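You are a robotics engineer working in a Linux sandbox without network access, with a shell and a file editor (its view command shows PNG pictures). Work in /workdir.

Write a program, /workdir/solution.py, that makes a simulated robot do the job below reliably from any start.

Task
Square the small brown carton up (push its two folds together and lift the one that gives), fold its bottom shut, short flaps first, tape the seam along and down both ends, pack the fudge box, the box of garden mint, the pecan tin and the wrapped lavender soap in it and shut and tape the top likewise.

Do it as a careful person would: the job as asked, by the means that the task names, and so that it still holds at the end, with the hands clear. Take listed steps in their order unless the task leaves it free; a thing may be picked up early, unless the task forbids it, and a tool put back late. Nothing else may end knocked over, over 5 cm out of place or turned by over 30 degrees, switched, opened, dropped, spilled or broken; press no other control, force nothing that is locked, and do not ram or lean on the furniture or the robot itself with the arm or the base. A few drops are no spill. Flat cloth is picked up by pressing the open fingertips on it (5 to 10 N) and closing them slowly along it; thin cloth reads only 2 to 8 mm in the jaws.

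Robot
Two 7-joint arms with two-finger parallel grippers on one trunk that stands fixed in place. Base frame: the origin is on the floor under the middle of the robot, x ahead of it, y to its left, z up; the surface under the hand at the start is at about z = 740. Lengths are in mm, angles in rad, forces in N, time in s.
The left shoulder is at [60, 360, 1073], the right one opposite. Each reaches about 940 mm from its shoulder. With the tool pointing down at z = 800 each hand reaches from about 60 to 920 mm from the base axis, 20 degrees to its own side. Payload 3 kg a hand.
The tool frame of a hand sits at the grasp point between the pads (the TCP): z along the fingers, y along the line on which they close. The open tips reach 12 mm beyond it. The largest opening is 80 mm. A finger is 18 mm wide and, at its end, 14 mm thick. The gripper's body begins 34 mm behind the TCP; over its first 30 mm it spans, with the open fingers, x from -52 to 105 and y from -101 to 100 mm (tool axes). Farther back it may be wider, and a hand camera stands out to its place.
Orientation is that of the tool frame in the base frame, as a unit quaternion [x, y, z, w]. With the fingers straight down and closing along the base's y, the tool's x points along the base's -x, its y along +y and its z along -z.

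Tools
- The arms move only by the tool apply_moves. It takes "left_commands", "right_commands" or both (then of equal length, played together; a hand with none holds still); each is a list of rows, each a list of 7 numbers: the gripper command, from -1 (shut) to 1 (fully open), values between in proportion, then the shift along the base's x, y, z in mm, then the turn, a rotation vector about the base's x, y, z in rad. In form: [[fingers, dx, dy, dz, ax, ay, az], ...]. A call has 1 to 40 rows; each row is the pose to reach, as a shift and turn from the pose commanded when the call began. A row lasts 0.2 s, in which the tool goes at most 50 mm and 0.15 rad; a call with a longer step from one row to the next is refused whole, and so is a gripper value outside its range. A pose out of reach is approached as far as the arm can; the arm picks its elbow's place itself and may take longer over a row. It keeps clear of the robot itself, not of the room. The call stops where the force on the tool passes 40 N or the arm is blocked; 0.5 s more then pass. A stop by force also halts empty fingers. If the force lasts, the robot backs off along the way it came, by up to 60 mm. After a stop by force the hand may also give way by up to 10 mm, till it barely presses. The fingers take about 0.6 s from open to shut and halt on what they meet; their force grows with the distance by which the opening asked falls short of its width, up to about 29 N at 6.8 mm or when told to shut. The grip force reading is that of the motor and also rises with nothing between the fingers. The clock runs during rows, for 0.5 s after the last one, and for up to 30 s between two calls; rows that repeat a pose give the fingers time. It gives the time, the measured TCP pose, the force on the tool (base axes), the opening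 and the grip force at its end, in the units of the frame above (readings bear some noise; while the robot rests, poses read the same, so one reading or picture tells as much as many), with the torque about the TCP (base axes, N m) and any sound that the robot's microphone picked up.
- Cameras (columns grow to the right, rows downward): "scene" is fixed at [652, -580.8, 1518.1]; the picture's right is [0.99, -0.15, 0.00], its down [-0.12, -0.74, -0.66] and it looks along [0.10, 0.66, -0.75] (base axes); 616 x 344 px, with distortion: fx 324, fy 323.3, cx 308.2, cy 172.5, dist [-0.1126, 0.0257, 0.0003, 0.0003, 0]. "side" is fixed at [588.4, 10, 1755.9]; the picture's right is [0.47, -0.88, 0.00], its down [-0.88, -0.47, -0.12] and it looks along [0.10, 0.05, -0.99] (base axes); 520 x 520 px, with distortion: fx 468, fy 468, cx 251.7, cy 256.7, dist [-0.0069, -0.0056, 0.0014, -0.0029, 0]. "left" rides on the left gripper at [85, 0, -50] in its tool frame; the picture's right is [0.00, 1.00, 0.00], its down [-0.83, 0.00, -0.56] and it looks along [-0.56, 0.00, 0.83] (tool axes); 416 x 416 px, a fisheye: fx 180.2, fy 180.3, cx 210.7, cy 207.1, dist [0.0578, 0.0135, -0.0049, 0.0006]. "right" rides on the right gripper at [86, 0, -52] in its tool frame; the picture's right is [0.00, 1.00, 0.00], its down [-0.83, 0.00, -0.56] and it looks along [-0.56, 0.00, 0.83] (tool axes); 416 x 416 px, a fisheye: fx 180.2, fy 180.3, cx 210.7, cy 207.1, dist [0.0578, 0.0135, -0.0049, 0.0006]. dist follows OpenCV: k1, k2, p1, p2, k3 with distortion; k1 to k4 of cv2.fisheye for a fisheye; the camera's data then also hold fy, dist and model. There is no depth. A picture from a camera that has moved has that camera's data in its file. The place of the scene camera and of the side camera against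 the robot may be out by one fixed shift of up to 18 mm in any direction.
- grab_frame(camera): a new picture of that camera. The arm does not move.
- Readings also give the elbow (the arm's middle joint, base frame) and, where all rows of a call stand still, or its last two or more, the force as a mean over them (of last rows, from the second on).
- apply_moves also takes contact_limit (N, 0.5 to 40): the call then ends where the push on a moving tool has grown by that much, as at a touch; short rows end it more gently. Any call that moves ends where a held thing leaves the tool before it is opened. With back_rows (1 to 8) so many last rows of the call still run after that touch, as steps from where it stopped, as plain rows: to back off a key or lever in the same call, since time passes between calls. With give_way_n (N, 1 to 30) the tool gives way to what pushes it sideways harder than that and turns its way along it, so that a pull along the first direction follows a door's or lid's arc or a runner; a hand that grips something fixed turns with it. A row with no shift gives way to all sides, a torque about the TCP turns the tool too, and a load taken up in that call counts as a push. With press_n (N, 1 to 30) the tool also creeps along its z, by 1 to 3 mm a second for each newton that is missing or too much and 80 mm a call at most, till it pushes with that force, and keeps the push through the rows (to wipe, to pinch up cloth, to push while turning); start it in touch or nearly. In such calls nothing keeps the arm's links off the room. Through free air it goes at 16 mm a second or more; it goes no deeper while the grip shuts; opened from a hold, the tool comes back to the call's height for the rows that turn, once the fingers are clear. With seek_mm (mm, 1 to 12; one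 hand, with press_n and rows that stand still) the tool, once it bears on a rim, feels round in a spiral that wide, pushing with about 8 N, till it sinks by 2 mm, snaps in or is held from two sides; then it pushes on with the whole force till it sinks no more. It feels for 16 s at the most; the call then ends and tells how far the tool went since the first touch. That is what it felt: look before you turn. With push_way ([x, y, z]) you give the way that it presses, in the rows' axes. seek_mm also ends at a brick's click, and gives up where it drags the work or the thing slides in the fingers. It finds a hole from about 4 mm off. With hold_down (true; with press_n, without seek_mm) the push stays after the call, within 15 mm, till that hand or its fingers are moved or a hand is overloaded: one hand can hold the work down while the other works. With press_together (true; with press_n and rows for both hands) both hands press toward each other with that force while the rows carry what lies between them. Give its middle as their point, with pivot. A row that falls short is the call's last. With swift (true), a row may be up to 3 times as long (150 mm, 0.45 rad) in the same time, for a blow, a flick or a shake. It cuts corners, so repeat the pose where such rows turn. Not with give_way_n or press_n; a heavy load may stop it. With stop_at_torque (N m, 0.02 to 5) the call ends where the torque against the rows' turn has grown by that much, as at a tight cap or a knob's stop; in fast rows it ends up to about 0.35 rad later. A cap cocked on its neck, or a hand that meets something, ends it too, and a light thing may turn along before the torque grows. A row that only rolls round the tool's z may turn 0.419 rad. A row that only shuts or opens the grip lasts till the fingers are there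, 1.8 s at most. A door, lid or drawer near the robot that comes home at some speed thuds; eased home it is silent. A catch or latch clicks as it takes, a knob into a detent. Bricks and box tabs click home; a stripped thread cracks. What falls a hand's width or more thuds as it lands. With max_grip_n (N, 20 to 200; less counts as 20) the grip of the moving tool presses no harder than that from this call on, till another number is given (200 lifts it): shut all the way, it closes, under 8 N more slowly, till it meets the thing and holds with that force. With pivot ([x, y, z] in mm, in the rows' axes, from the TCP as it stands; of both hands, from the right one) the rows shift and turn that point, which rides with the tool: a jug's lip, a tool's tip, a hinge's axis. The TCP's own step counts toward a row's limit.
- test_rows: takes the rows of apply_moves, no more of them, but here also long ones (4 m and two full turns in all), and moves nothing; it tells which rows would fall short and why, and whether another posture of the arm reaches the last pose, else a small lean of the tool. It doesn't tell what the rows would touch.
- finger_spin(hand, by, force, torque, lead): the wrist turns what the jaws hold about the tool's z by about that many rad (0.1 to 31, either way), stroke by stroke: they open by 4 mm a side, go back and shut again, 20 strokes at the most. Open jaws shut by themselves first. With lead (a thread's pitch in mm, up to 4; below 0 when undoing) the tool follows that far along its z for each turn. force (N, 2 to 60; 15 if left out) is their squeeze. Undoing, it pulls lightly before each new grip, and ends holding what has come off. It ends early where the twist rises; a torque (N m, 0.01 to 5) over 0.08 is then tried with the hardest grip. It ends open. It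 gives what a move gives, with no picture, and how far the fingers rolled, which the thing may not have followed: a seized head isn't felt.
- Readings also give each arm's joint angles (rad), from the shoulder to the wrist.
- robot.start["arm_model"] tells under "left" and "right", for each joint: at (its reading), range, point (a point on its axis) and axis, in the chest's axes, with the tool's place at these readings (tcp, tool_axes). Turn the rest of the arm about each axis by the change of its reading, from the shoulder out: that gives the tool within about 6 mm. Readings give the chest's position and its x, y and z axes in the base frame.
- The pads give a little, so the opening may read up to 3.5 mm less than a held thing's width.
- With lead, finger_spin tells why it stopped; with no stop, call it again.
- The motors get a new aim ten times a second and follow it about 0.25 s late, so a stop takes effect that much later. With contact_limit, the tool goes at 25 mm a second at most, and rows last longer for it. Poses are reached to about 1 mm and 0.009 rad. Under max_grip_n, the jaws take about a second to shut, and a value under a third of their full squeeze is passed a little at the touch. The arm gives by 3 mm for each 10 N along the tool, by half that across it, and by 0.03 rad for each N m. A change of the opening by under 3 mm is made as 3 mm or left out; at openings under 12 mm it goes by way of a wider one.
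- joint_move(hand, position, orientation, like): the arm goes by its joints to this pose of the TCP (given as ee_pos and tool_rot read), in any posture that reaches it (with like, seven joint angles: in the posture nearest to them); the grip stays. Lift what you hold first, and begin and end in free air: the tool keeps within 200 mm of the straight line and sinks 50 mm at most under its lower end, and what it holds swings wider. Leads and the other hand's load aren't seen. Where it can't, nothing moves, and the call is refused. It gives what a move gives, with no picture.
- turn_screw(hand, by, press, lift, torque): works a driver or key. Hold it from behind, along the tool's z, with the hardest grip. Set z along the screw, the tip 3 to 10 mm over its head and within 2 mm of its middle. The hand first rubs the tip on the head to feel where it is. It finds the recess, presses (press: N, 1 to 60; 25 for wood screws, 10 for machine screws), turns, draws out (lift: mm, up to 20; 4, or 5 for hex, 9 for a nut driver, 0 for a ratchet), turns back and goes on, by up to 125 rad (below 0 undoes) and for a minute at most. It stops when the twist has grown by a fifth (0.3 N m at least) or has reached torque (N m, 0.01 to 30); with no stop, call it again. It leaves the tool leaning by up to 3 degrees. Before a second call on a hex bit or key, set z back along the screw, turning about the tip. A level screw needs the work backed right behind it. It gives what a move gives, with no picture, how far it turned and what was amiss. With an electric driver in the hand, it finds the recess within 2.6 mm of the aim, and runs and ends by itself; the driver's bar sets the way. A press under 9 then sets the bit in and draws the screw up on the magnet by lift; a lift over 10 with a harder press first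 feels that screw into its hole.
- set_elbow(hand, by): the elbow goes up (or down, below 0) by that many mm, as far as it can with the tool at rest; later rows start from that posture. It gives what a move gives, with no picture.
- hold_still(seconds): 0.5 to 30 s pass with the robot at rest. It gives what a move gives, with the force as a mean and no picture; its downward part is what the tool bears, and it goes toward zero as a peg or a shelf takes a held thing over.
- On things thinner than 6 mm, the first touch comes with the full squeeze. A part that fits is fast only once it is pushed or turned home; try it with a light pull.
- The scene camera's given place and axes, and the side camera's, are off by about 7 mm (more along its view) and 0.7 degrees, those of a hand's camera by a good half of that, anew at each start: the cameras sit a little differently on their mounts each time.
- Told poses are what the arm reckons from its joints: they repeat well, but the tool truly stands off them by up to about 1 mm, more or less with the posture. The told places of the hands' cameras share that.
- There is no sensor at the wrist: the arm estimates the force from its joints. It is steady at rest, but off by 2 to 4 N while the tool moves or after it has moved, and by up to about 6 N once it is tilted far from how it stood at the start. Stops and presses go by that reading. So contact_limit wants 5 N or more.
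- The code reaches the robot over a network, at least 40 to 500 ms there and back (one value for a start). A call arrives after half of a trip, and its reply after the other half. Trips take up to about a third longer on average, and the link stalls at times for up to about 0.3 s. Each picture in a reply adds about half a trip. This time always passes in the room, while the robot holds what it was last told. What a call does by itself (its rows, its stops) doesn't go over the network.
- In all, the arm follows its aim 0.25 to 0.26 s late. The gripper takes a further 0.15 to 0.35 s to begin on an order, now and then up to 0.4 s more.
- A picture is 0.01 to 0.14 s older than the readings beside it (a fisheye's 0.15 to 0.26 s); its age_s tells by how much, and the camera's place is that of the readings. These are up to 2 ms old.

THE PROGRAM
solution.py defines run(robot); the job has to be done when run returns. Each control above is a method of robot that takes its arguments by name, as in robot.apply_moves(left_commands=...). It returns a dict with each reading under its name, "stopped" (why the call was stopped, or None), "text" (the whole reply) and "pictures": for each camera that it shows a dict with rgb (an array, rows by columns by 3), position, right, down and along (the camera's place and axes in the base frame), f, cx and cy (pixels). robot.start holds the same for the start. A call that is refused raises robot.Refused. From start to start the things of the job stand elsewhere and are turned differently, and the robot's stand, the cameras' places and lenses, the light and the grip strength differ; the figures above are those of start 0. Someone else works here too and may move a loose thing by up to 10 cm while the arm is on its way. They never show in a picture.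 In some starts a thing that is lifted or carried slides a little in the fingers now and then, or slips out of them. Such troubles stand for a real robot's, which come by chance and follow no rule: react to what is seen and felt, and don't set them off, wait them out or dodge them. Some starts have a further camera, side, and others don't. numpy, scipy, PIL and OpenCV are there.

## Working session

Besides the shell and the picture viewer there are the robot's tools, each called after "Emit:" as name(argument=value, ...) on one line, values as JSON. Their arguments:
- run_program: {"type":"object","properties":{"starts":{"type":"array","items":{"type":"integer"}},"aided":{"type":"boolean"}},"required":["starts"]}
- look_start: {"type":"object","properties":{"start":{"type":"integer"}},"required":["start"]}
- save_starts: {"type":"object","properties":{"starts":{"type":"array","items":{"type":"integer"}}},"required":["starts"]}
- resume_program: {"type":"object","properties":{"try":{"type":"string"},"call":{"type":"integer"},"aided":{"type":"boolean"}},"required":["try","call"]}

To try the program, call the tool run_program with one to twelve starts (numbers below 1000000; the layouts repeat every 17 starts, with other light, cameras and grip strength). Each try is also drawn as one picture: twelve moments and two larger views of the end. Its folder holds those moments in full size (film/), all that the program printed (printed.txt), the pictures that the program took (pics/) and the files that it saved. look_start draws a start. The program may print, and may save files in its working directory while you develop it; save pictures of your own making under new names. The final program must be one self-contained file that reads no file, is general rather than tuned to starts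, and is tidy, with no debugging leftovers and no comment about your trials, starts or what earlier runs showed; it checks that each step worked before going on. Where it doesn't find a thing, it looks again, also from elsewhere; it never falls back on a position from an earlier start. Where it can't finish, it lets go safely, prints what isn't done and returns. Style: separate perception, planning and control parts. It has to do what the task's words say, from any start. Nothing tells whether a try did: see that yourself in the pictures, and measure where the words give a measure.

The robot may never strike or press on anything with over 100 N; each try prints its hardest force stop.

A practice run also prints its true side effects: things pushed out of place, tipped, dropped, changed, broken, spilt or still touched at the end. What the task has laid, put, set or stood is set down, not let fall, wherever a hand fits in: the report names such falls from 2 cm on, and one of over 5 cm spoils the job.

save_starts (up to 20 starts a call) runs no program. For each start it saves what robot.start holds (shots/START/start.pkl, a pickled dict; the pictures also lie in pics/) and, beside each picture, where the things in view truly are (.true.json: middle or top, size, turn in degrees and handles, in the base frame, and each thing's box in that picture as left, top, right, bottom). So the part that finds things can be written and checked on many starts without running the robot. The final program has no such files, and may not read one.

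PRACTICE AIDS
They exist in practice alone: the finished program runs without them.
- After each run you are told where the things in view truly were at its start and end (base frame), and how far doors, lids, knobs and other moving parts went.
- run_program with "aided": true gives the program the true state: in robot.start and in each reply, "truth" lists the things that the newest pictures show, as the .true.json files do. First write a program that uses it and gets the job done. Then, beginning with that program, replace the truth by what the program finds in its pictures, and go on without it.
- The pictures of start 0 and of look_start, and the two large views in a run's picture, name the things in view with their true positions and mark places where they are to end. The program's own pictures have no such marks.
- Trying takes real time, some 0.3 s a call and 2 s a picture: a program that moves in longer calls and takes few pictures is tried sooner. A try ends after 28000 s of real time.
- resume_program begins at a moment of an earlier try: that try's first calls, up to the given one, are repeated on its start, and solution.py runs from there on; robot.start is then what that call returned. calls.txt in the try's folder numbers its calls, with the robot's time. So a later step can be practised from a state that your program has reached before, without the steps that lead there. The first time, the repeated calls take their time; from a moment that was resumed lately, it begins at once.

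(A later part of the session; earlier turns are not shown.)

```bash
cd /workdir; cat src/c_perception.py
```

```text
# ======================================================================================
# Perception
# ======================================================================================

FINGERS_IN_PICTURE = np.array([(0, 416), (0, 300), (70, 290), (115, 240), (160, 245), (160, 322),
                               (262, 322), (262, 245), (305, 240), (350, 290), (416, 300),
                               (416, 416)], np.int32)
HUES = {'card': (49.5, 75, 0.12, 0.75), 'table': (15, 49.5, 0.1, 0.8), 'red': (-35, 14, 0.5, 9),
        'green': (92, 175, 0.15, 9), 'purple': (-95, -35, 0.15, 9), 'blue': (-160, -100, 0.18, 9),
        'orange': (35, 72, 0.75, 9)}
LABELLED = ('red', 'green', 'purple')


def ramp(value, middle, width):
    return np.clip((value - middle) / width + 0.5, 0, 1)


def closed(image, size):
    return cv2.morphologyEx(image, cv2.MORPH_CLOSE, np.ones((size, size)))


def hulls(mask):
    """The convex hull of each cluster of marked pixels."""
    clusters, _ = cv2.findContours(closed(mask.astype(np.uint8), 31), cv2.RETR_EXTERNAL,
                                   cv2.CHAIN_APPROX_SIMPLE)
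    filled = np.zeros(mask.shape, np.float32)
    for cluster in clusters:
        cv2.fillConvexPoly(filled, cv2.convexHull(cluster), 1)
    return filled


def sample(image, pixels):
    """The image's values at these pixels, which may come in any shape."""
    flat = pixels.reshape(-1, 2).astype(np.float32)
    padded = np.resize(flat, (len(flat) // 1024 + 1, 1024, 2))
    values = cv2.remap(image, padded, None, cv2.INTER_LINEAR, borderMode=cv2.BORDER_REPLICATE)
    return values.reshape(-1, *image.shape[2:])[:len(flat)].reshape(
        pixels.shape[:-1] + image.shape[2:])


class Camera:
    """What is learnt about a hand's camera: its colour cast and how it sits on its mount."""

    def __init__(self, picture):
        palm = np.median(picture['rgb'][350:380, 150:270].reshape(-1, 3), 0)
        self.balance = (palm.mean() / palm).astype(np.float32)
        self.mount = np.zeros(6)


class View:
    """A picture of a hand's camera."""

    def __init__(self, picture, camera):
        self.picture, self.camera = picture, camera
        self.rgb = cv2.GaussianBlur(picture['rgb'].astype(np.float32), (0, 0), 0.7) * camera.balance
        red, green, blue = np.log(cv2.GaussianBlur(self.rgb, (0, 0), 0.7) + 3).transpose(2, 0, 1)
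        self.hue = np.degrees(np.arctan2(green - blue, red - green))
        self.saturation = np.hypot(green - blue, red - green)
        self.free = np.zeros(self.hue.shape, np.float32)
        cv2.circle(self.free, (round(picture['cx']), round(picture['cy'])), 198, 1, -1)
        cv2.fillPoly(self.free, [FINGERS_IN_PICTURE], 0)
        self.brightness = green - np.median(green[self.free > 0])
        self.told_axes = np.column_stack([picture['right'], picture['down'], picture['along']])
        self._likeness = {}

    @property
    def eye(self):
        return self.picture['position'] + self.told_axes @ self.camera.mount[:3]

    def project(self, points):
        turn = cv2.Rodrigues(np.radians(self.camera.mount[3:]))[0]
        x, y, z = np.moveaxis((points - self.eye) @ (self.told_axes @ turn), -1, 0)
        r = np.hypot(x, y) + 1e-9
        angle = np.arctan2(r, z)
        scale = angle * np.polyval([*self.picture['dist'][::-1], 1], angle * angle) / r
        return np.stack([self.picture['cx'] + self.picture['f'] * x * scale,
                         self.picture['cy'] + self.picture['fy'] * y * scale], -1)

    def like(self, colour):
        """How much each pixel looks like a thing of this colour, from 0 to 1."""
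        if colour not in self._likeness:
            if colour == 'white':
                likeness = self._whitish()
            else:
                likeness = np.max([self._tinted(each) for each in colour.split(' or ')], 0)
            if colour in LABELLED:
                label = self._whitish() * hulls(likeness > 0.5)
                likeness = closed(np.maximum(likeness, label), 7)
            self._likeness[colour] = likeness
        return self._likeness[colour]

    def _whitish(self):
        """White, or in a shadow at least paler and brighter than what is around it."""
        saturation, brightness = (cv2.GaussianBlur(image, (0, 0), 18)
                                  for image in (self.saturation, self.brightness))
        return (ramp(np.maximum(0.17, 0.7 * saturation), self.saturation, 0.06)
                * ramp(self.brightness, np.minimum(0, brightness), 0.3))

    def _tinted(self, colour):
        low, high, pale, deep = HUES[colour]
        return (ramp(self.hue, low, 8) * ramp(-self.hue, -high, 8)
                * ramp(self.saturation, pale, 0.08) * ramp(-self.saturation, -deep, 0.1))


class Edges:
    """The points on a model's edges that a view shows, and which of them are on its outline."""

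    def __init__(self, view, blocks, cover=(), only=None):
        self.view = view
        eye = view.eye
        parts = []
        for k, (shape, centre, axes) in enumerate(blocks):
            if only is None or k in only:
                rays = shape.points - axes.T @ (eye - centre)
                rim = (rays * shape.faces_a).sum(1) * (rays * shape.faces_b).sum(1) < 0
                out = np.cross(shape.tangents[rim], rays[rim])
                out *= np.sign((out * (shape.faces_a + shape.faces_b)[rim]).sum(1))[:, None]
                parts.append((np.full(rim.sum(), k), shape.points[rim], out @ axes.T))
        self.block, self.local, out = map(np.concatenate, zip(*parts))
        out /= np.linalg.norm(out, axis=1)[:, None] + 1e-9
        points = self.placed(blocks)
        depth = np.linalg.norm(points - eye, axis=1)

        def gap(rays, among):
            return (np.min([block.entry(eye, rays) for block in among], 0) - 1) * depth
        behind = gap(points + 2.5 * out - eye, blocks)
        shown = ((gap(points - eye, [*blocks, *cover]) > -1) & (behind > 8)
                 & (sample(view.free, view.project(points)) > 0.9))
        self.block, self.local = self.block[shown], self.local[shown]
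        self.points, self.out = points[shown], out[shown]
        self.outline = np.isinf(np.minimum(behind, gap(points + 6 * out - eye, blocks)))[shown]
        self.pixels = view.project(self.points)
        normals = view.project(self.points + self.out) - self.pixels
        self.normals = normals / np.linalg.norm(normals, axis=1)[:, None]

    def placed(self, blocks):
        centres = np.array([block.centre for block in blocks])[self.block]
        axes = np.array([block.axes for block in blocks])[self.block]
        return centres + np.einsum('nij,nj->ni', axes, self.local)

    def across(self, image, offsets):
        """The image along the normal of each edge point, so many pixels outward from it."""
        pixels = self.pixels[:, None] + self.normals[:, None] * np.asarray(offsets)[:, None]
        along = self.normals[:, None, ::-1] * (1.3, -1.3)
        return sum(sample(image, pixels + along * k) for k in (-1, 0, 1)) / 3

    def strength(self, colour, offsets):
        """How clearly the picture has the expected edge at these offsets."""
        inside, outside = (self.across(self.view.rgb, offsets + d) for d in (-0.8, 0.8))
        step = np.linalg.norm(inside - outside, axis=2)
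        brightness = self.across(self.view.rgb, [-2, 0, 2]).mean((1, 2))
        like = self.view.like(colour)
        gate = self.across(like, offsets - 2.2) * np.where(
            self.outline[:, None], 1 - self.across(like, offsets + 2.2), 0.7)
        return step / (brightness[:, None] + 30) * (gate + 0.15)

    def support(self):
        """For each point, whether the picture has an edge of card there: below 0 if it hasn't."""
        strength = self.strength('card', np.arange(-1.5, 1.6, 0.75)).max(1)
        return np.minimum(strength / 0.15, 1) - 0.4

    def match(self, colour, reach):
        """Finds the edges in the picture, within reach pixels, and weighs them."""
        offsets = np.arange(-reach - 0.5, reach + 0.6, 0.25)
        strength = self.strength(colour, offsets)
        best = (strength * np.exp(-0.5 * (offsets / reach) ** 2)).argmax(1)
        rows = np.arange(len(best))
        inside, outside = (self.across(self.view.rgb, offsets + d) for d in (-0.8, 0.8))
        step = np.linalg.norm(inside - outside, axis=2)
        best = np.where(np.abs(offsets - offsets[best, None]) <= 1, step, 0).argmax(1)
        self.found = self.pixels + self.normals * offsets[best, None]
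        self.weights = np.sqrt(np.clip(strength[rows, best] / 0.12, 0, 1))

    def misses(self, blocks):
        pixels = self.view.project(self.placed(blocks))
        return ((pixels - self.found) * self.normals).sum(1) * self.weights


def agreement(views, thing, cover=(), only=None):
    """How well the thing's outline parts its colour from the rest: near 1 if it is there."""
    contrasts = []
    for view in views:
        edges = Edges(view, thing.blocks(), cover, only)
        inside, outside = edges.across(view.like(thing.colour), [-2.5, 2.5]).T
        contrasts += list((inside - outside)[edges.outline])
    return np.sum(contrasts) / max(len(contrasts), 20)


def search(views, thing, span, step, turns, cover=()):
    """The place on a grid about the thing where its outline fits the pictures best."""
    xs, ys = (np.arange(-(half // step), half // step + 1) * step for half in span)
    shifts = grid_of(xs, ys, [0])[:, None]
    likes = [(cv2.GaussianBlur(view.like(thing.colour), (0, 0), 1.0) - 0.3) * view.free
             for view in views]
    best, best_score = thing, -np.inf
    for turn in turns:
        turned = replace(thing, heading=thing.heading + turn)
        scores = np.zeros(len(shifts))
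        for view, like in zip(views, likes):
            edges = Edges(view, turned.blocks(), cover)
            chosen = np.flatnonzero(edges.outline)
            if len(chosen) >= 8:
                chosen = chosen[np.linspace(0, len(chosen) - 1, 40).astype(int)]
                for side in (-1, 1):
                    points = edges.points[chosen] + edges.out[chosen] * side * (1 + 0.6 * step)
                    scores -= side * sample(like, view.project(points + shifts)).mean(1)
        if scores.max() > best_score:
            dx, dy, _ = shifts[scores.argmax(), 0]
            best, best_score = turned.moved(thing.x + dx, thing.y + dy, turned.heading), scores.max()
    return best


def refine(views, colour, build, spreads, cover=(), reaches=(5, 3, 2, 1.5)):
    """Fits the changes that build takes, each about as large as its spread, to the edges."""
    changes = np.zeros(len(spreads))
    for reach in reaches:
        edges = [Edges(view, build(changes).blocks(), cover) for view in views]
        edges = [each for each in edges if len(each.points)]
        for each in edges:
            each.match(colour, reach)

        def misses(trial):
            blocks = build(trial).blocks()
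            return np.concatenate([each.misses(blocks) for each in edges] + [np.zeros(0)])
        base = misses(changes)
        slopes = np.column_stack([(misses(changes + nudge) - base) * 100
                                  for nudge in np.diag(spreads / 100)])
        step = np.zeros(len(spreads))
        for _ in range(8):
            weighted = slopes.T / (1 + ((base + slopes @ step) * 3 / reach) ** 2)
            step = -np.linalg.solve(weighted @ slopes + np.eye(len(step)),
                                    weighted @ base + changes / spreads)
        changes = changes + step * spreads
    return build(changes)


def refine_place(views, thing, cover=()):
    def build(changes):
        return thing.moved(*place_of(thing) + changes)
    return refine(views, thing.colour, build, vec(20, 20, 10), cover)


def calibrate(views, carton):
    """Learns how the cameras sit on their mounts from several views of the flat carton."""
    cameras = list({id(view.camera): view.camera for view in views}.values())

    def build(changes):
        for camera, mount in zip(cameras, changes[3:].reshape(-1, 6)):
            camera.mount = mount
        return carton.moved(*place_of(carton) + changes[:3])
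    spreads = np.r_[20, 20, 10, np.tile([3, 3, 3, 0.3, 0.3, 0.3], len(cameras))]
    return refine(views, carton.colour, build, spreads, reaches=(8, 6, 4, 3, 2, 1.5))


def find_flat_carton(views):
    """The flat carton, with +u toward the fold that lifts, which is the farther from the slots."""
    carton = search(views, Carton(700, -100, -90), (200, 350), 16, range(-90, 90, 6))
    carton = refine_place(views, search(views, carton, (16, 16), 4, range(-6, 7, 2)))
    if agreement(views, carton) < 0.5:
        return None

    def slot_darkness(carton):
        along = np.arange(-12, 13)
        points = np.array([[carton.point(WIDTH - (LENGTH + WIDTH) / 2 + u, side * v, TABLE + 9)
                            for side in (1, -1) for v in range(60, 120, 4)] for u in along])
        profiles = [sample(view.brightness, view.project(points)).mean(1) for view in views]
        return sum(np.median(profile) - profile.min() for profile in profiles)
    return max(carton, replace(carton, heading=wrap(carton.heading + 180)), key=slot_darkness)


MAP_X, MAP_Y, MAP_STEP = 380.0, -700.0, 4.0


class Table:
    """Where the table's front edge is, and how far each place on it is from other things."""

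    def __init__(self, views, carton, tray):
        xs, ys = MAP_X + MAP_STEP * np.arange(200), MAP_Y + MAP_STEP * np.arange(300)
        grid = np.stack(np.meshgrid(xs, ys, [TABLE], indexing='ij'), -1)[:, :, 0]
        steps, bare = [], 0
        for view in views:
            pixels = view.project(grid)
            free = sample(view.free, pixels)
            colours = np.log(sample(view.rgb, pixels) + 10)
            steps.append(np.linalg.norm(colours[2:] - colours[:-2], axis=2) * free[1:-1])
            bare = np.maximum(bare, sample(view.like('table'), pixels) * free)
        middle = (ys > -500) & (ys < 300)
        self.edge = xs[1 + np.percentile(sum(steps)[:80, middle], 40, axis=1).argmax()]
        taken = ((bare < 0.3) & (carton.beyond(grid, FLAT_LENGTH, FLAT_WIDTH) > 10)
                 & (grid[..., 0] > self.edge + 12)) | (tray.beyond(grid, TRAY_SIDE, TRAY_SIDE) < 0)
        taken = cv2.morphologyEx(taken.astype(np.uint8), cv2.MORPH_OPEN, np.ones((4, 4), np.uint8))
        self.distances = cv2.distanceTransform(1 - taken, cv2.DIST_L2, 5) * MAP_STEP

    def room(self, points):
        """The distance of each point from the nearest other thing, seen from above."""
        return sample(self.distances, (points[..., 1::-1] - (MAP_Y, MAP_X)) / MAP_STEP)


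def find_item(kind, views, near, span, cover=(), foot=TRAY_FLOOR):
    """The item near this place, or None. In the shade of a cover it need not show as well."""
    turns = [0] if kind is TIN else range(-90, 90, 15)
    item = search(views, Item(near[0], near[1], 0, kind, foot), span, 6, turns, cover)
    item = refine_place(views, search(views, item, (6, 6), 3, (-8, -4, 0, 4, 8), cover), cover)
    return item if agreement(views, item, cover) > kind.agreement * (0.6 if cover else 1) else None


def find_gun(views, near, span):
    """The tape gun near this place, or None. One that has fallen over is traced from its handle."""
    def fit(gun, span):
        return refine_place(views, search(views, gun, span, 3, range(-12, 13, 3)))

    def merit(gun):
        roll, handle = (agreement(views, gun, only=[part]) for part in (0, 1))
        if gun.stance == ON_BACK:
            inside = gun.blocks()[0].shape.points * 0.7 @ gun.axes.T + gun.blocks()[0].centre
            roll = 0.3 + np.mean([sample(view.like('orange') * view.free, view.project(inside))
                                  for view in views])
        return min(roll, handle)
    gun = fit(search(views, Gun(near[0], near[1], 0), span, 10, range(-180, 180, 10)), (12, 12))
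    if merit(gun) > 0.6:
        return gun
    handle = search(views, Handle(near[0], near[1], 0), np.add(span, 100), 8, range(-90, 90, 10))
    for stance in (ON_PLATE, PLATE_UP, ON_BACK):
        gun = max((fit(handle.gun(stance, turn), (30, 30)) for turn in (0, 180)), key=merit)
        if merit(gun) > 0.45:
            return gun
    return None


def handle_has_slid(before, now):
    """Whether the gun's handle lies otherwise in two pictures of the hand that holds it."""
    old, new = (view.like('blue')[10:300, 145:280] > 0.5 for view in (before, now))
    return (old ^ new).sum() > 0.13 * old.sum()


def handle_slide(view, hand):
    """By how many mm less than usual the gun's handle stands out behind the fingers."""
    handle = hand.p + grid_of(range(122), [0], (-13, 15)) @ hand.R.T
    blue = sample(view.like('blue'), view.project(handle)).reshape(-1, 2)
    return float((blue.min(1) < 0.5).sum())


def scan_flap(views, carton, flap):
    """The carton with this flap at the angle that the pictures bear out best."""
    def support(angle):
        blocks = carton.with_flaps([flap], angle).blocks()
        return (sum(Edges(view, blocks, only=[4 + flap]).support().sum() for view in views)
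                - ((angle - carton.flaps[flap]) / 60) ** 2)
    return carton.with_flaps([flap], max(range(-100, 101, 4), key=support))


def with_corner(carton, corner):
    """The lying carton opened to another angle, with the same wall resting where it did."""
    x, y, _ = carton.point(WIDTH / 2 * (cos(corner) - cos(carton.corner)), 0, 0)
    return replace(carton, x=x, y=y, corner=corner)


def fit_carton(views, guess, loose):
    """The carton close to the guess, with the angles of the flaps that may stand anyhow."""
    carton = search(views, guess, (20, 20), 5, range(-9, 10, 3))
    if carton.stance == LYING:
        carton = max((with_corner(carton, corner) for corner in (carton.corner, *range(2, 120, 6))),
                     key=partial(agreement, views))
    carton = refine_place(views, carton)
    for flap in loose:
        carton = scan_flap(views, carton, flap)

    def build(changes):
        return replace(carton.moved(*place_of(carton) + changes[:3]),
                       corner=carton.corner + changes[3], flaps=tuple(carton.flaps + changes[4:8]),
                       other_flaps=tuple(carton.other_flaps + changes[8:]))
    spreads = np.r_[10, 10, 5, 3, [5 if flap in loose else 1 for flap in range(4)], [1] * 4]
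    return refine(views, 'card', build, spreads, reaches=(4, 3, 2, 1.5))


def find_carton(views, guesses, loose):
    """The carton at or near one of the guesses, the likeliest of them first; or None."""
    def merit(carton):
        edges = [Edges(view, carton.blocks()) for view in views]
        inner = sum(each.support()[~each.outline].sum() for each in edges)
        shut = min(carton.flaps[k] for k in LONG_FLAPS) > 80 and not loose
        tape = tape_shares(views, carton)[0] - 0.3 if shut else 0
        return agreement(views, carton) + inner / 500 + 0.4 * tape
    stances = {guess.stance: guess for guess in reversed(guesses)}
    fits = [max((fit_carton(views, guess, loose) for guess in stances.values()), key=merit)]
    if agreement(views, fits[0]) > 0.66:
        return fits[0]
    if guesses[0].stance == LYING:
        guesses = [replace(guesses[0], corner=corner) for corner in (2, 22, 40, 60, 86)]
    elif guesses[0].corner < 80:
        guesses = [*guesses, replace(guesses[0], corner=86)]
    rough = [search(views, guess, (156, 156), 12, range(-50, 51, 10)) for guess in guesses]
    rough = [search(views, each, (12, 12), 4, (-4, 0, 4)) for each in rough]
    rough.sort(key=partial(agreement, views), reverse=True)
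    fits += [fit_carton(views, guess, loose) for guess in rough[:3]]
    best = max(fits, key=merit)
    return best if agreement(views, best) > 0.55 else None


def tape_shares(views, carton):
    """On what share of the seam and of its run down each end the pictures show tape."""
    top, u = carton.top, carton.u
    seam = [top + u * along for along in range(-95, 96, 10)]
    ends = [[top + side * u * (LENGTH / 2 + CARD) - Z * down for down in range(12, 41, 4)]
            for side in (1, -1)]
    shares = []
    for points, normal in zip((seam, *ends), (Z, u, -u)):
        points = np.array(points)[:, None] + carton.v * vec(-8, 8, -48, 48)[:, None]
        taped = np.zeros(len(points), bool)
        for view in views:
            if unit(view.eye - points.mean((0, 1))) @ normal > 0.15:
                red, _, blue = np.moveaxis(np.log(sample(view.rgb, view.project(points)) + 3), -1, 0)
                warmth = red - blue
                taped |= warmth[:, :2].min(1) - warmth[:, 2:].mean(1) > 0.15
        shares.append(taped.mean())
    return shares
```

```bash
cd /workdir; cat src/d_planning.py
```

```text
# ======================================================================================
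# Planning: places for the carton
# ======================================================================================

ACROSS, ALONG = -90.0, -20.0
FLAT_OUTLINE = cuboid(FLAT_LENGTH, FLAT_WIDTH, 1, 25).points[:, :2]
SQUARING_ROOM = np.array([(-212, -40), (-212, -10), (-212, 10), (-212, 40), (205, 0), (220, 0)])


def shortfall(value, wanted):
    return np.maximum(wanted - value, 0) ** 2


def crowding(table, places, points, wanted):
    """How far these points of a thing fall short of the wanted room, at each x, y and heading."""
    x, y, heading = np.moveaxis(np.asarray(places, float)[..., None], -2, 0)
    c, s = np.cos(np.radians(heading)), np.sin(np.radians(heading))
    u, v = points.T
    room = table.room(np.stack([x + u * c - v * s, y + u * s + v * c], -1))
    return shortfall(room, wanted).sum(-1)


def squaring_place(table, carton, slack):
    """A place where the flat carton can be squared: its own, if that is within slack of the best."""
    best = vec(max(table.edge + 95, 650), -130, ACROSS - 4)
    grid = grid_of(range(-30, 31, 15), range(-100, 101, 10), range(-20, 21, 4))
    places = np.vstack([place_of(carton), best + grid])
    costs = ((((places - best) / (25, 60, 9)) ** 2).sum(1)
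             + crowding(table, places, FLAT_OUTLINE, 15) / 100
             + crowding(table, places, SQUARING_ROOM, 15) / 30)
    costs[places[:, 0] < table.edge + 75] += 100
    costs[0] -= slack
    return carton.moved(*places[costs.argmin()])


def sliding_way(table, carton, goal):
    """Places along a way on which the flat carton passes the other things."""
    start, end = place_of(carton), place_of(goal)
    end[2] = start[2] + wrap(end[2] - start[2])
    middle = (start + end) / 2
    turns = vec(-0.5, 0, 0.5) * (end[2] - start[2])
    vias = middle + grid_of(range(-40, 41, 20), range(-120, 121, 20), turns)
    vias = vias[vias[:, 0] >= min(start[0], end[0], table.edge + 80) - 1]
    ways = np.concatenate([np.linspace(start, vias, 8, False), np.linspace(vias, end, 9)])
    costs = crowding(table, ways, FLAT_OUTLINE, 15).sum(0) + ((vias - middle) ** 2).sum(1) / 10
    return ways[:, costs.argmin()]


def working_place(table, carton, heading, room):
    """A place near the table's front edge, in the left hand's reach, with this much room around it."""
    best = vec(max(table.edge + 125, 620), -110, heading)
    places = best + grid_of((0, -15, -30, -40), range(-110, 90, 5), [0])
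    stretch = np.linalg.norm(places[:, :2] - shoulder('left')[:2], axis=1)
    costs = (crowding(table, places, np.zeros((1, 2)), room) + 3 * shortfall(814 - stretch, 0)
             + ((places - best) ** 2 / (3, 20, 1)).sum(1))
    return carton.moved(*places[costs.argmin()])


def packing_place(table, carton, items):
    """A place that the left hand reaches and that leaves it room to take the things."""
    def cost(place):
        goal = carton.moved(*place)
        total = ((place - best) ** 2 / (20, 20, 10)).sum()
        for packing in PACKINGS:
            total += shortfall(clearance(goal, packing.grip(items[packing.kind], goal)), 30)
            total += shortfall(spare_reach('left', packing.release(goal).at_height(900)), 35)
        return total
    best = vec(max(table.edge + 115, 620), -100, ACROSS - 15)
    places = best + grid_of((0, -20, -40), range(-100, 21, 10), (0, 8, 16, 24))
    return carton.moved(*min(places, key=cost))


# ======================================================================================
# Planning: poses of the hands
# ======================================================================================

CAMERA_IN_HAND = vec(85, 0, -50)
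FINGERTIP = vec(9, 14, 12)
HAND_BODY = np.array([(x, y, z) for z in (-34, -115) for x, y in (
    *((x, y) for x in (-20, 20) for y in (-101, -60, 60, 101)),
    *((x, y) for x in (-52, 65, 110) for y in (-30, 30)))])
WRIST, WRIST_OFFSET, ARM = 210.0, 88.0, 715.0


def shoulder(hand):
    return vec(60, 360 * SIDE[hand], 1073)


def spare_reach(hand, pose):
    x, y, z = pose.R.T @ (pose.p - shoulder(hand))
    return ARM - math.hypot(math.hypot(x, y) - WRIST_OFFSET, z - WRIST)


def clearance(carton, pose, spread=FLAP):
    """How far the hand's body stays from the carton, whose long flaps stand out by spread."""
    return carton.beyond(pose.p + HAND_BODY @ pose.R.T, LENGTH + 2 * CARD, WIDTH + 2 * spread).min()


def within_reach(hand, pose):
    toward = unit(at_height(shoulder(hand) - pose.p, 0))
    return pose.shifted(toward * max(0, 30 - spare_reach(hand, pose)))


def looking(hand, target, side, away, height):
    """A hand whose camera looks at the target from this heading, so far away and so high."""
    eye = target + level(side) * away + Z * height
    for lean in np.linspace(max(0.0, math.degrees(math.atan2(away, height)) - 16), -10, 6):
        R = downward(level(side), lean)
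        pose = Pose(eye - R @ CAMERA_IN_HAND, R, 80)
        if spare_reach(hand, pose) > 30:
            break
    return within_reach(hand, pose)


SURVEY_SHIFTS = (vec(0, 0, 0), vec(70, -60, -30), vec(-90, 60, 0))


def surveying(hand, shift):
    return Pose(vec(620, 170 if hand == 'left' else -300, 1170) + shift, DOWN, 80)


def parked(hand):
    return Pose(vec(560, 240 if hand == 'left' else -360, 1130), DOWN, 80)


def calibration_poses(carton):
    return [[within_reach(hand, Pose(vec(carton.x - 15, carton.y + 175 * SIDE[hand], z),
                                     about(Z, -SIDE[hand] * twist) @ DOWN, 80)) for hand in HANDS]
            for z, twist in ((1000, 90), (900, 160), (900, 20))]


def watching_poses(carton, side=110):
    return [looking(hand, carton.centre, SIDE[hand] * side, 240, 280) for hand in HANDS]


def tape_watching_poses(carton):
    """One camera on the near end and the seam, the other on the far end and the seam."""
    return [looking('left', carton.top - carton.u * 80, carton.heading + 130, 170, 200),
            looking('right', carton.top + carton.u * 90, carton.heading - 50, 170, 170)]


def touching(point, normal, R, grip=0.0):
    """The pose in which the fingertips meet a surface with this normal at this point."""
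    corner = -np.clip(R.T @ normal * 8, -1, 1) * (FINGERTIP + Y * grip / 2)
    return Pose(point - R @ at_height(corner, FINGERTIP[2]), R, grip)


def carried(pose, start, end):
    """The pose that rides with a thing from one of its places to another."""
    turn = about(Z, end.heading - start.heading)
    return pose._replace(p=vec(end.x, end.y, 0) + turn @ (pose.p - vec(start.x, start.y, 0)),
                         R=turn @ pose.R)


def carrying(pose, start, *stations):
    """The way of a hand that takes a thing from its place through others."""
    way = []
    for a, b in zip((start, *stations), stations):
        count = 1 + int(max(abs(b.heading - a.heading) / 3.5, distance(a, b) / 15))
        way += [carried(pose, start, start.moved(*place))
                for place in np.linspace(place_of(a), place_of(b), count + 1)[1:]]
    return way


def squaring_slide(carton, goal):
    """Stations that end with a pull to the left, in which the table's drag squares the open tube."""
    return [goal.moved(goal.x, min(carton.y, goal.y - 80), goal.heading), goal]


def dragging(carton, way):
    """Two fingertips that press on the flat carton and take it along the way."""
    left = 90 - (way[-1, 2] - way[0, 2]) / 2
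    for nearer in range(0, 81, 20):
        middle = vec(carton.x - nearer, carton.y, TABLE + 2 * CARD - 5.5)
        poses = [touching(middle + out * (90 - nearer / 4), Z, downward(out, 12 + nearer / 8))
                 for out in (level(left), -level(left))]
        if min(map(spare_reach, HANDS, poses)) > 15:
            break
    return [[carried(pose, carton, carton.moved(*place)) for pose in poses] for place in way]


def flattening(carton, poses, first):
    """The way on which fingertips that rest on the half open tube press it flat."""
    radii = [min(WIDTH, (pose.p - carton.centre) @ carton.u + FLAT_LENGTH / 2) for pose in poses]
    return [[pose.shifted((Z * sin(corner) + carton.u * (cos(corner) - 1)) * radius)
             for pose, radius in zip(poses, radii)] for corner in np.arange(2, first + 2, 2)[::-1]]


class Squaring:
    """The poses for squaring: the left hand pushes one fold, the right one lifts the other."""

    def __init__(self, carton):
        self.u = carton.u
        self.start = carton.point((LENGTH + WIDTH * cos(carton.corner)) / 2, 0, TABLE + CARD)
        x, y, _ = self.end(88) - self.u * (LENGTH / 2 + WIDTH * cos(88))
        self.squared = replace(carton, x=x, y=y, corner=88)

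    def end(self, corner):
        """The point under the lifted fold, which moves toward the left hand as the tube gets square."""
        return self.start - self.u * np.interp(corner, (55, 88), (0, 60))

    def _fingertip(self, point, way, lean):
        R = downward(way, -lean)
        return Pose(point - R @ (FINGERTIP * (1, 0, 1)), R, 0)

    def pushing(self, corner, squeeze):
        lean = float(np.clip(corner - 18, 0, 52))
        height = 1.5 + 18 * sin(lean) + min(lean / 6, 3)
        fold = self.end(corner) - self.u * (LENGTH + WIDTH * cos(corner))
        inward = squeeze - CARD * sin(corner) + max(0, height - 5) * cos(corner) / sin(corner)
        return self._fingertip(fold + self.u * inward + Z * (height - CARD), self.u, lean)

    def lifting(self, corner, squeeze):
        fold = self.end(corner) + Z * WIDTH * sin(corner)
        return self._fingertip(fold + self.u * (CARD * sin(corner) - squeeze) - Z * 7.2, -self.u, -4)

    def both(self, corner, squeeze):
        return self.pushing(corner, squeeze), self.lifting(corner, squeeze)

    def clawing(self, corner, along=0.0, up=0.0):
        """The open hand over the lifted fold: one pad behind it, the other fingertip on top."""
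        R = tool_axes(-Z * cos(15) - self.u * sin(15), -self.u)
        fold = (self.end(corner) + Z * (WIDTH * sin(corner) + CARD + up)
                + self.u * (CARD * sin(corner) + along))
        return Pose(fold - self.u * 70 / cos(15) - R @ vec(0, 35, FINGERTIP[2]), R, 70)

    def overbending(self, corner, up):
        along = WIDTH * (cos(corner) - cos(88)) - 4
        if corner > 90:
            along -= 18 * cos(corner) / sin(corner)
        return self.clawing(corner, along, up)


def standing_up(carton):
    """The right hand takes the lying tube by its upper near flap and stands it on its far flaps."""
    away = carton.v
    hinge = carton.centre + (Z * (WIDTH * sin(carton.corner) + CARD) - away * LONG_HEIGHT) / 2
    hinge += carton.u * WIDTH / 2 * cos(carton.corner)
    pinch = Pose(hinge - away * 53, about(Z, -8) @ tool_axes(away, -Z), 0)
    pivot = carton.point(0, FLAT_WIDTH / 2, TABLE)
    way = []
    for angle in range(5, 91, 5):
        turn = about(carton.u, -angle)
        back = (FLAT_WIDTH + WIDTH + CARD) / 2 * min(1, angle / 45)
        way.append(Pose(pivot - away * back + turn @ (pinch.p - pivot), turn @ pinch.R, 0))
    return pinch, way


def flap_plane(carton, flap, angle):
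    """A flap's hinge, the way out along the flap at this angle, and its outer face's normal."""
    hinge, inward = carton.hinge(flap)
    return hinge, Z * cos(angle) + inward * sin(angle), Z * sin(angle) - inward * cos(angle)


def pinching(carton, flap, angle, camera_way, out=55):
    hinge, along, _ = flap_plane(carton, flap, angle)
    return Pose(hinge + along * out, tool_axes(-along, cross(camera_way, along)), 0)


def on_short_flaps(carton, angle, gap=0.0, out=None):
    """Both hands, shut, on the outer faces of the short flaps, turned so as to pass each other."""
    poses = []
    for flap in (NEAR_END, FAR_END):
        hinge, along, normal = flap_plane(carton, flap, angle)
        inward = carton.hinge(flap)[1]
        side = cross(Z, inward)
        R = about(side, -15) @ downward(side * sin(50) - inward * cos(50))
        reach = out or np.interp(angle, (0, 50, 90, 135), (62, 55, 38, 36))
        poses.append(touching(hinge + along * reach + normal * (CARD / 2 + gap) - side * 14,
                              normal, R))
    return poses


def on_long_flaps(carton, angle, gap=0.0):
    """Both hands, half open, on the outer faces of the long flaps."""
    poses = []
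    for flap in LONG_FLAPS:
        hinge, along, normal = flap_plane(carton, flap, angle)
        R = downward(-carton.hinge(flap)[1], 25)
        point = hinge + along * np.interp(angle, (0, 50, 90), (60, 56, 40)) + normal * (CARD / 2 + gap)
        corner = vec(-np.clip((65 - angle) / 7, -1, 1), 0, 1) * FINGERTIP
        poses.append(Pose(point - R @ corner, R, 50))
    return poses


def inside_long_flaps(carton, angle, gap=0.0):
    """Both hands, half open, on the inner faces of the long flaps."""
    poses = []
    for flap in LONG_FLAPS:
        hinge, along, normal = flap_plane(carton, flap, angle)
        point = hinge + along * np.interp(-angle, (0, 60, 110), (56, 52, 48)) - normal * (CARD / 2 + gap)
        poses.append(touching(point, -normal, downward(-carton.hinge(flap)[1], 8), 50))
    return poses


def holding_shut(carton):
    """The open left hand across the near end of the seam, a fingertip on each long flap."""
    return touching(carton.top - carton.u * 70, Z, downward(-carton.u, 40)).opened(80)


def shoving(carton, goal):
    """The open right hand presses on the shut carton and takes it to the goal."""
    press = touching(carton.top - Z * 8, Z, downward(-carton.u, 15)).opened(80)
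    return [press, *carrying(press, carton, goal)]


def steadying(carton):
    """The left hand on the left long flap, clear of the tape gun's way."""
    return touching(carton.top + carton.v * 58, Z, downward(carton.v, 30)).opened(40)


class Rolling:
    """Both hands squeeze the long walls and roll the carton a quarter turn away from the robot.
    Where the left arm would be stretched, they also turn it so that the left wrist comes nearer."""

    def __init__(self, carton):
        self.v, self.start, self.yaw = carton.v, carton.centre, 0
        u = carton.u
        if carton.stance == ON_FLAPS:
            self.camera, self.leans, self.lift = unit(Z - u), (10, 0), 45
            self.hold = self.camera * 9 - u * 35
            after = replace(carton.moved(*carton.point(15, 0, 0)[:2], carton.heading),
                            stance=ON_END, flaps=carton.other_flaps, other_flaps=(90,) * 4)
        else:
            self.camera, self.leans, self.lift = -u, (0, 10), 25
            self.hold = Z * 45 - u * 44
            after = replace(carton.moved(*carton.point(-15, 0, 0)[:2], carton.heading),
                            stance=UPRIGHT)
        spare = spare_reach('left', self.hands(after.centre, 90, 20)[0])
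        self.yaw = float(np.clip((45 - spare) / 5, 0, 15))
        self.after = replace(after, heading=after.heading + self.yaw)

    def hands(self, centre, angle, gap):
        turn = about(Z, self.yaw * angle / 90) @ about(self.v, angle)
        lean, camera = np.interp(angle, (0, 90), self.leans), turn @ self.camera
        poses = []
        for side in (turn @ self.v, -turn @ self.v):
            fingers = -side * cos(lean) - camera * sin(lean)
            R = tool_axes(fingers, cross(fingers, camera))
            point = centre + turn @ self.hold + side * (WIDTH / 2 + CARD + gap)
            poses.append(Pose(point - R @ (FINGERTIP * (1, 0, 1)), R, 60))
        return poses

    def way(self, gap):
        high = self.start + Z * self.lift
        over = at_height(self.after.centre, high[2])
        return [self.hands(high + (over - high) * angle / 90, angle, gap) for angle in range(0, 91, 5)]


GUN_GRIP, GUN_ROLLER = vec(-32, -17.5, -2), vec(143, -48.5, 0)
GUN_CORE, GUN_ROLL = (37.5, 9, 0), 107.0
GUN_NOSE = ((-29, 10), (-25, 12))


def gun_axes(heading, pitch):
    """The gun stood up in its working plane, its nose pitched down."""
    return about(Z, heading) @ about(Y, pitch) @ about(X, 90)


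def gun_close_looks(carton, gun):
    target = gun.part(0, 0, 0)
    height = 220 if carton.beyond(target, LENGTH, WIDTH) > 150 else 300
    return [looking('right', target, gun.facing(60).heading + side, 50, height)
            for side in (180, 140)]


def reaching(point, carton):
    """The right hand's shut fingertips at a point, leaning so as to get there past the carton."""
    def pose(turn, lean):
        return touching(point, Z, downward(level(heading_of(shoulder('right') - point) + turn), lean))

    def cost(choice):
        return (shortfall(spare_reach('right', pose(*choice)), 25) + np.abs(choice) @ (1, 3)
                + shortfall(clearance(carton, pose(*choice), CARD), 35))
    return pose(*min(grid_of(range(-30, 121, 15), range(10, 46, 7)), key=cost))


def gun_turning_place(carton, home):
    """A place between the carton and the gun's own in which the hand can turn it all the way round."""
    x = min(740, carton.x + (home.x - carton.x) * 320 / distance(carton, home))
    return home.moved(x, carton.y - math.sqrt(320 ** 2 - (x - carton.x) ** 2), home.heading)


def gun_pulling(table, carton, gun, grip, goal):
    """Fingertips that press on the gun's roll and pull it clear of the carton, and on till neither its
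    middle nor the place of the grip lies beyond the goal, as far as the table's edge allows."""
    top = gun.part(*GUN_CORE) + Z * ((GUN_ROLL / 2 if gun.stance == ON_BACK else 29) - 4)
    press = reaching(top, carton)
    x, y, _ = place_of(goal) - np.maximum(grip.p, place_of(gun))
    pull = vec(max(x, table.edge + 55 - top[0]), y, 0)
    return [press, press.shifted(Y * min(y, 0)), press.shifted(pull)]


def is_handy(carton, gun, grip):
    """Whether the right hand can take the gun with this grip without upsetting the carton."""
    return (carton.beyond(gun.part(0, 0, 0), LENGTH, WIDTH) > 130
            and clearance(carton, grip, CARD) > 20 and spare_reach('right', grip) > 5)


def gun_righting(gun, goal):
    """A grip across the handle of a gun that is on its back, and the way that slides it to the goal
    and tips it over toward its plate."""
    gun = gun.facing(60, 360)
    grip = Pose(gun.part(-80, -17.5, 0), downward(-gun.u), 0)
    *slide, end = carrying(grip, gun, replace(goal, heading=gun.heading), goal)
    *tilt, end = [Pose(end.p + (Z * 42 - goal.v * 70) * share, about(goal.u, 55 * share) @ end.R, 0)
                  for share in np.linspace(0, 1, 10)]
    return [grip, *slide, *tilt, end, *[end.opened(60)] * 6, end.opened(60).shifted(-end.R[:, 2] * 60)]


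def gun_flipping(gun, goal):
    """A grip on the tail of a gun that is plate up, and the way that turns it end over end: the
    handle swivels between the pads, so the gun hangs nose down before it is laid on its plate."""
    side = -1 if 40 < gun.heading % 360 < 215 else 1

    def hand(p, camera_way, lean):
        return Pose(p, downward(camera_way * side, lean * side), 0)
    tail, high = vec(-135, -17.5, 0), gun.point(0, 0, TABLE + 335)
    down = [hand(goal.part(*tail) + (goal.u * (1 - cos(angle)) + Z * sin(angle)) * 305, -goal.u,
                 min(60, 15 + 0.75 * angle)) for angle in range(80, -1, -10)]
    grip = hand(gun.part(*tail), gun.u, -15 * (side > 0))
    return [grip, hand(high, gun.u, 0), hand(high, -goal.u, 0), *down]


def gun_sliding(gun, turning_place, home):
    """A grip on the handle, and the way that turns the lying gun where it can and slides it home."""
    gun = gun.facing(20, 360)
    grip = Pose(gun.part(-45, *GUN_GRIP[1:]), about(Z, gun.heading + 180 * (gun.heading < -80)) @ DOWN, 0)
    turn = [replace(turning_place, heading=gun.heading), turning_place]
    return [grip, *carrying(grip, gun, *(turn if abs(gun.heading - home.heading) > 30 else []), home)]


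def gun_raising(gun):
    """From the grip on the lying gun, the way that stands it up while its nose slides on the table."""
    whole = Rotation.from_matrix(gun_axes(0, 50)).as_rotvec()
    grip = gun.point(*GUN_GRIP[:2], 0)
    for pull in range(0, 161, 20):
        way = []
        for share in np.linspace(0, 1, 21):
            axes = (about(Z, gun.heading + wrap(ALONG - gun.heading) * min(1, share * 1.5))
                    @ Rotation.from_rotvec(whole * share).as_matrix())
            up = axes[2]
            lowest = min((GUN_ROLLER + Z * z - GUN_GRIP) @ up - radius * math.hypot(up[0], up[1])
                         for z, radius in GUN_NOSE)
            height = TABLE - lowest + max(0, share - 0.65) * 160
            way.append(Pose(at_height(grip - X * pull * min(1, share * 1.5), height), axes @ DOWN, 0))
        if min(spare_reach('right', pose) for pose in way[4:]) > 25:
            break
    return way


def taping(carton, along, up, pitch):
    """The right hand with the gun's roller in the plane of the seam, from the middle of the top."""
    axes = gun_axes(carton.heading, pitch)
    roller = carton.top + carton.u * along + Z * up
    return Pose(roller + axes @ (GUN_GRIP - GUN_ROLLER), axes @ DOWN, 0)


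def taping_way(carton, *stations):
    """The poses from one station of the roller to the next, each as along, up and pitch."""
    return [taping(carton, *station) for start, end in zip(stations, stations[1:])
            for station in np.linspace(start, end, 2 + int(abs(end[2] - start[2]) / 8))[1:]]


class Packing(NamedTuple):
    """How an item is held and where it goes. The palm only fits in the middle of the carton, so the
    things lie in two stacks side by side, and the hand leans to keep its camera over the wall."""
    kind: Kind
    lengthwise: bool
    lean: float
    off_middle: float
    across: float
    release_height: float
    foot: float

    @property
    def span(self):
        return self.kind.length if self.lengthwise else self.kind.width

    def grip(self, item, carton):
        """The handiest pose in which the left hand can take the item beside the carton."""
        outward = heading_of(item.point(0, 0, 0) - shoulder('left'))
        if self.kind is TIN:
            ways = [level(outward + 15)]
        else:
            ways = [item.v, -item.v] if self.lengthwise else [item.u, -item.u]

        def pose(way, extra_lean):
            p = item.point(0, 0, item.foot + self.kind.height + 2) + way * self.off_middle
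            return Pose(p, downward(way, -self.lean - extra_lean), min(80, self.span + 22))

        def cost(choice):
            way, extra_lean = choice
            return (abs(wrap(heading_of(way) - outward - 80)) + 20 * extra_lean
                    + shortfall(spare_reach('left', pose(*choice)), 25)
                    + shortfall(clearance(carton, pose(*choice)), 20))
        return pose(*min(((way, extra_lean) for way in ways for extra_lean in (0, 5, 10)), key=cost))

    def close_looks(self, carton, item):
        grip = self.grip(item, carton).opened(80)
        return [within_reach('left', grip.shifted(Z * height - grip.R[:, 0] * 40))
                for height in (190, 135)]

    def release(self, carton):
        return Pose(carton.point(0, self.across, self.release_height),
                    downward(carton.v, -self.lean), 0)

    def way_in(self, carton):
        """Down past the rim nearer to the middle, and only then out toward the wall."""
        release = self.release(carton)
        inner = release.shifted(-carton.v * 10 * np.sign(self.across - self.off_middle))
        past_rim = carton.top[2] + self.kind.height - 4
        return [inner.at_height(900), inner.at_height(past_rim), release.at_height(past_rim - 8),
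                release]

    def packed(self, carton):
        x, y, _ = carton.point(0, self.across - self.off_middle, 0)
        return Item(x, y, carton.heading + (0 if self.lengthwise else 90), self.kind, self.foot)


PACKINGS = (Packing(FUDGE, False, 12, 27, -6, 790, 747), Packing(MINT, True, 24, 0, 40, 789, 747),
            Packing(TIN, False, 18, 0, 40, 827, 787), Packing(SOAP, False, 10, 25, -8, 800, 779))
```

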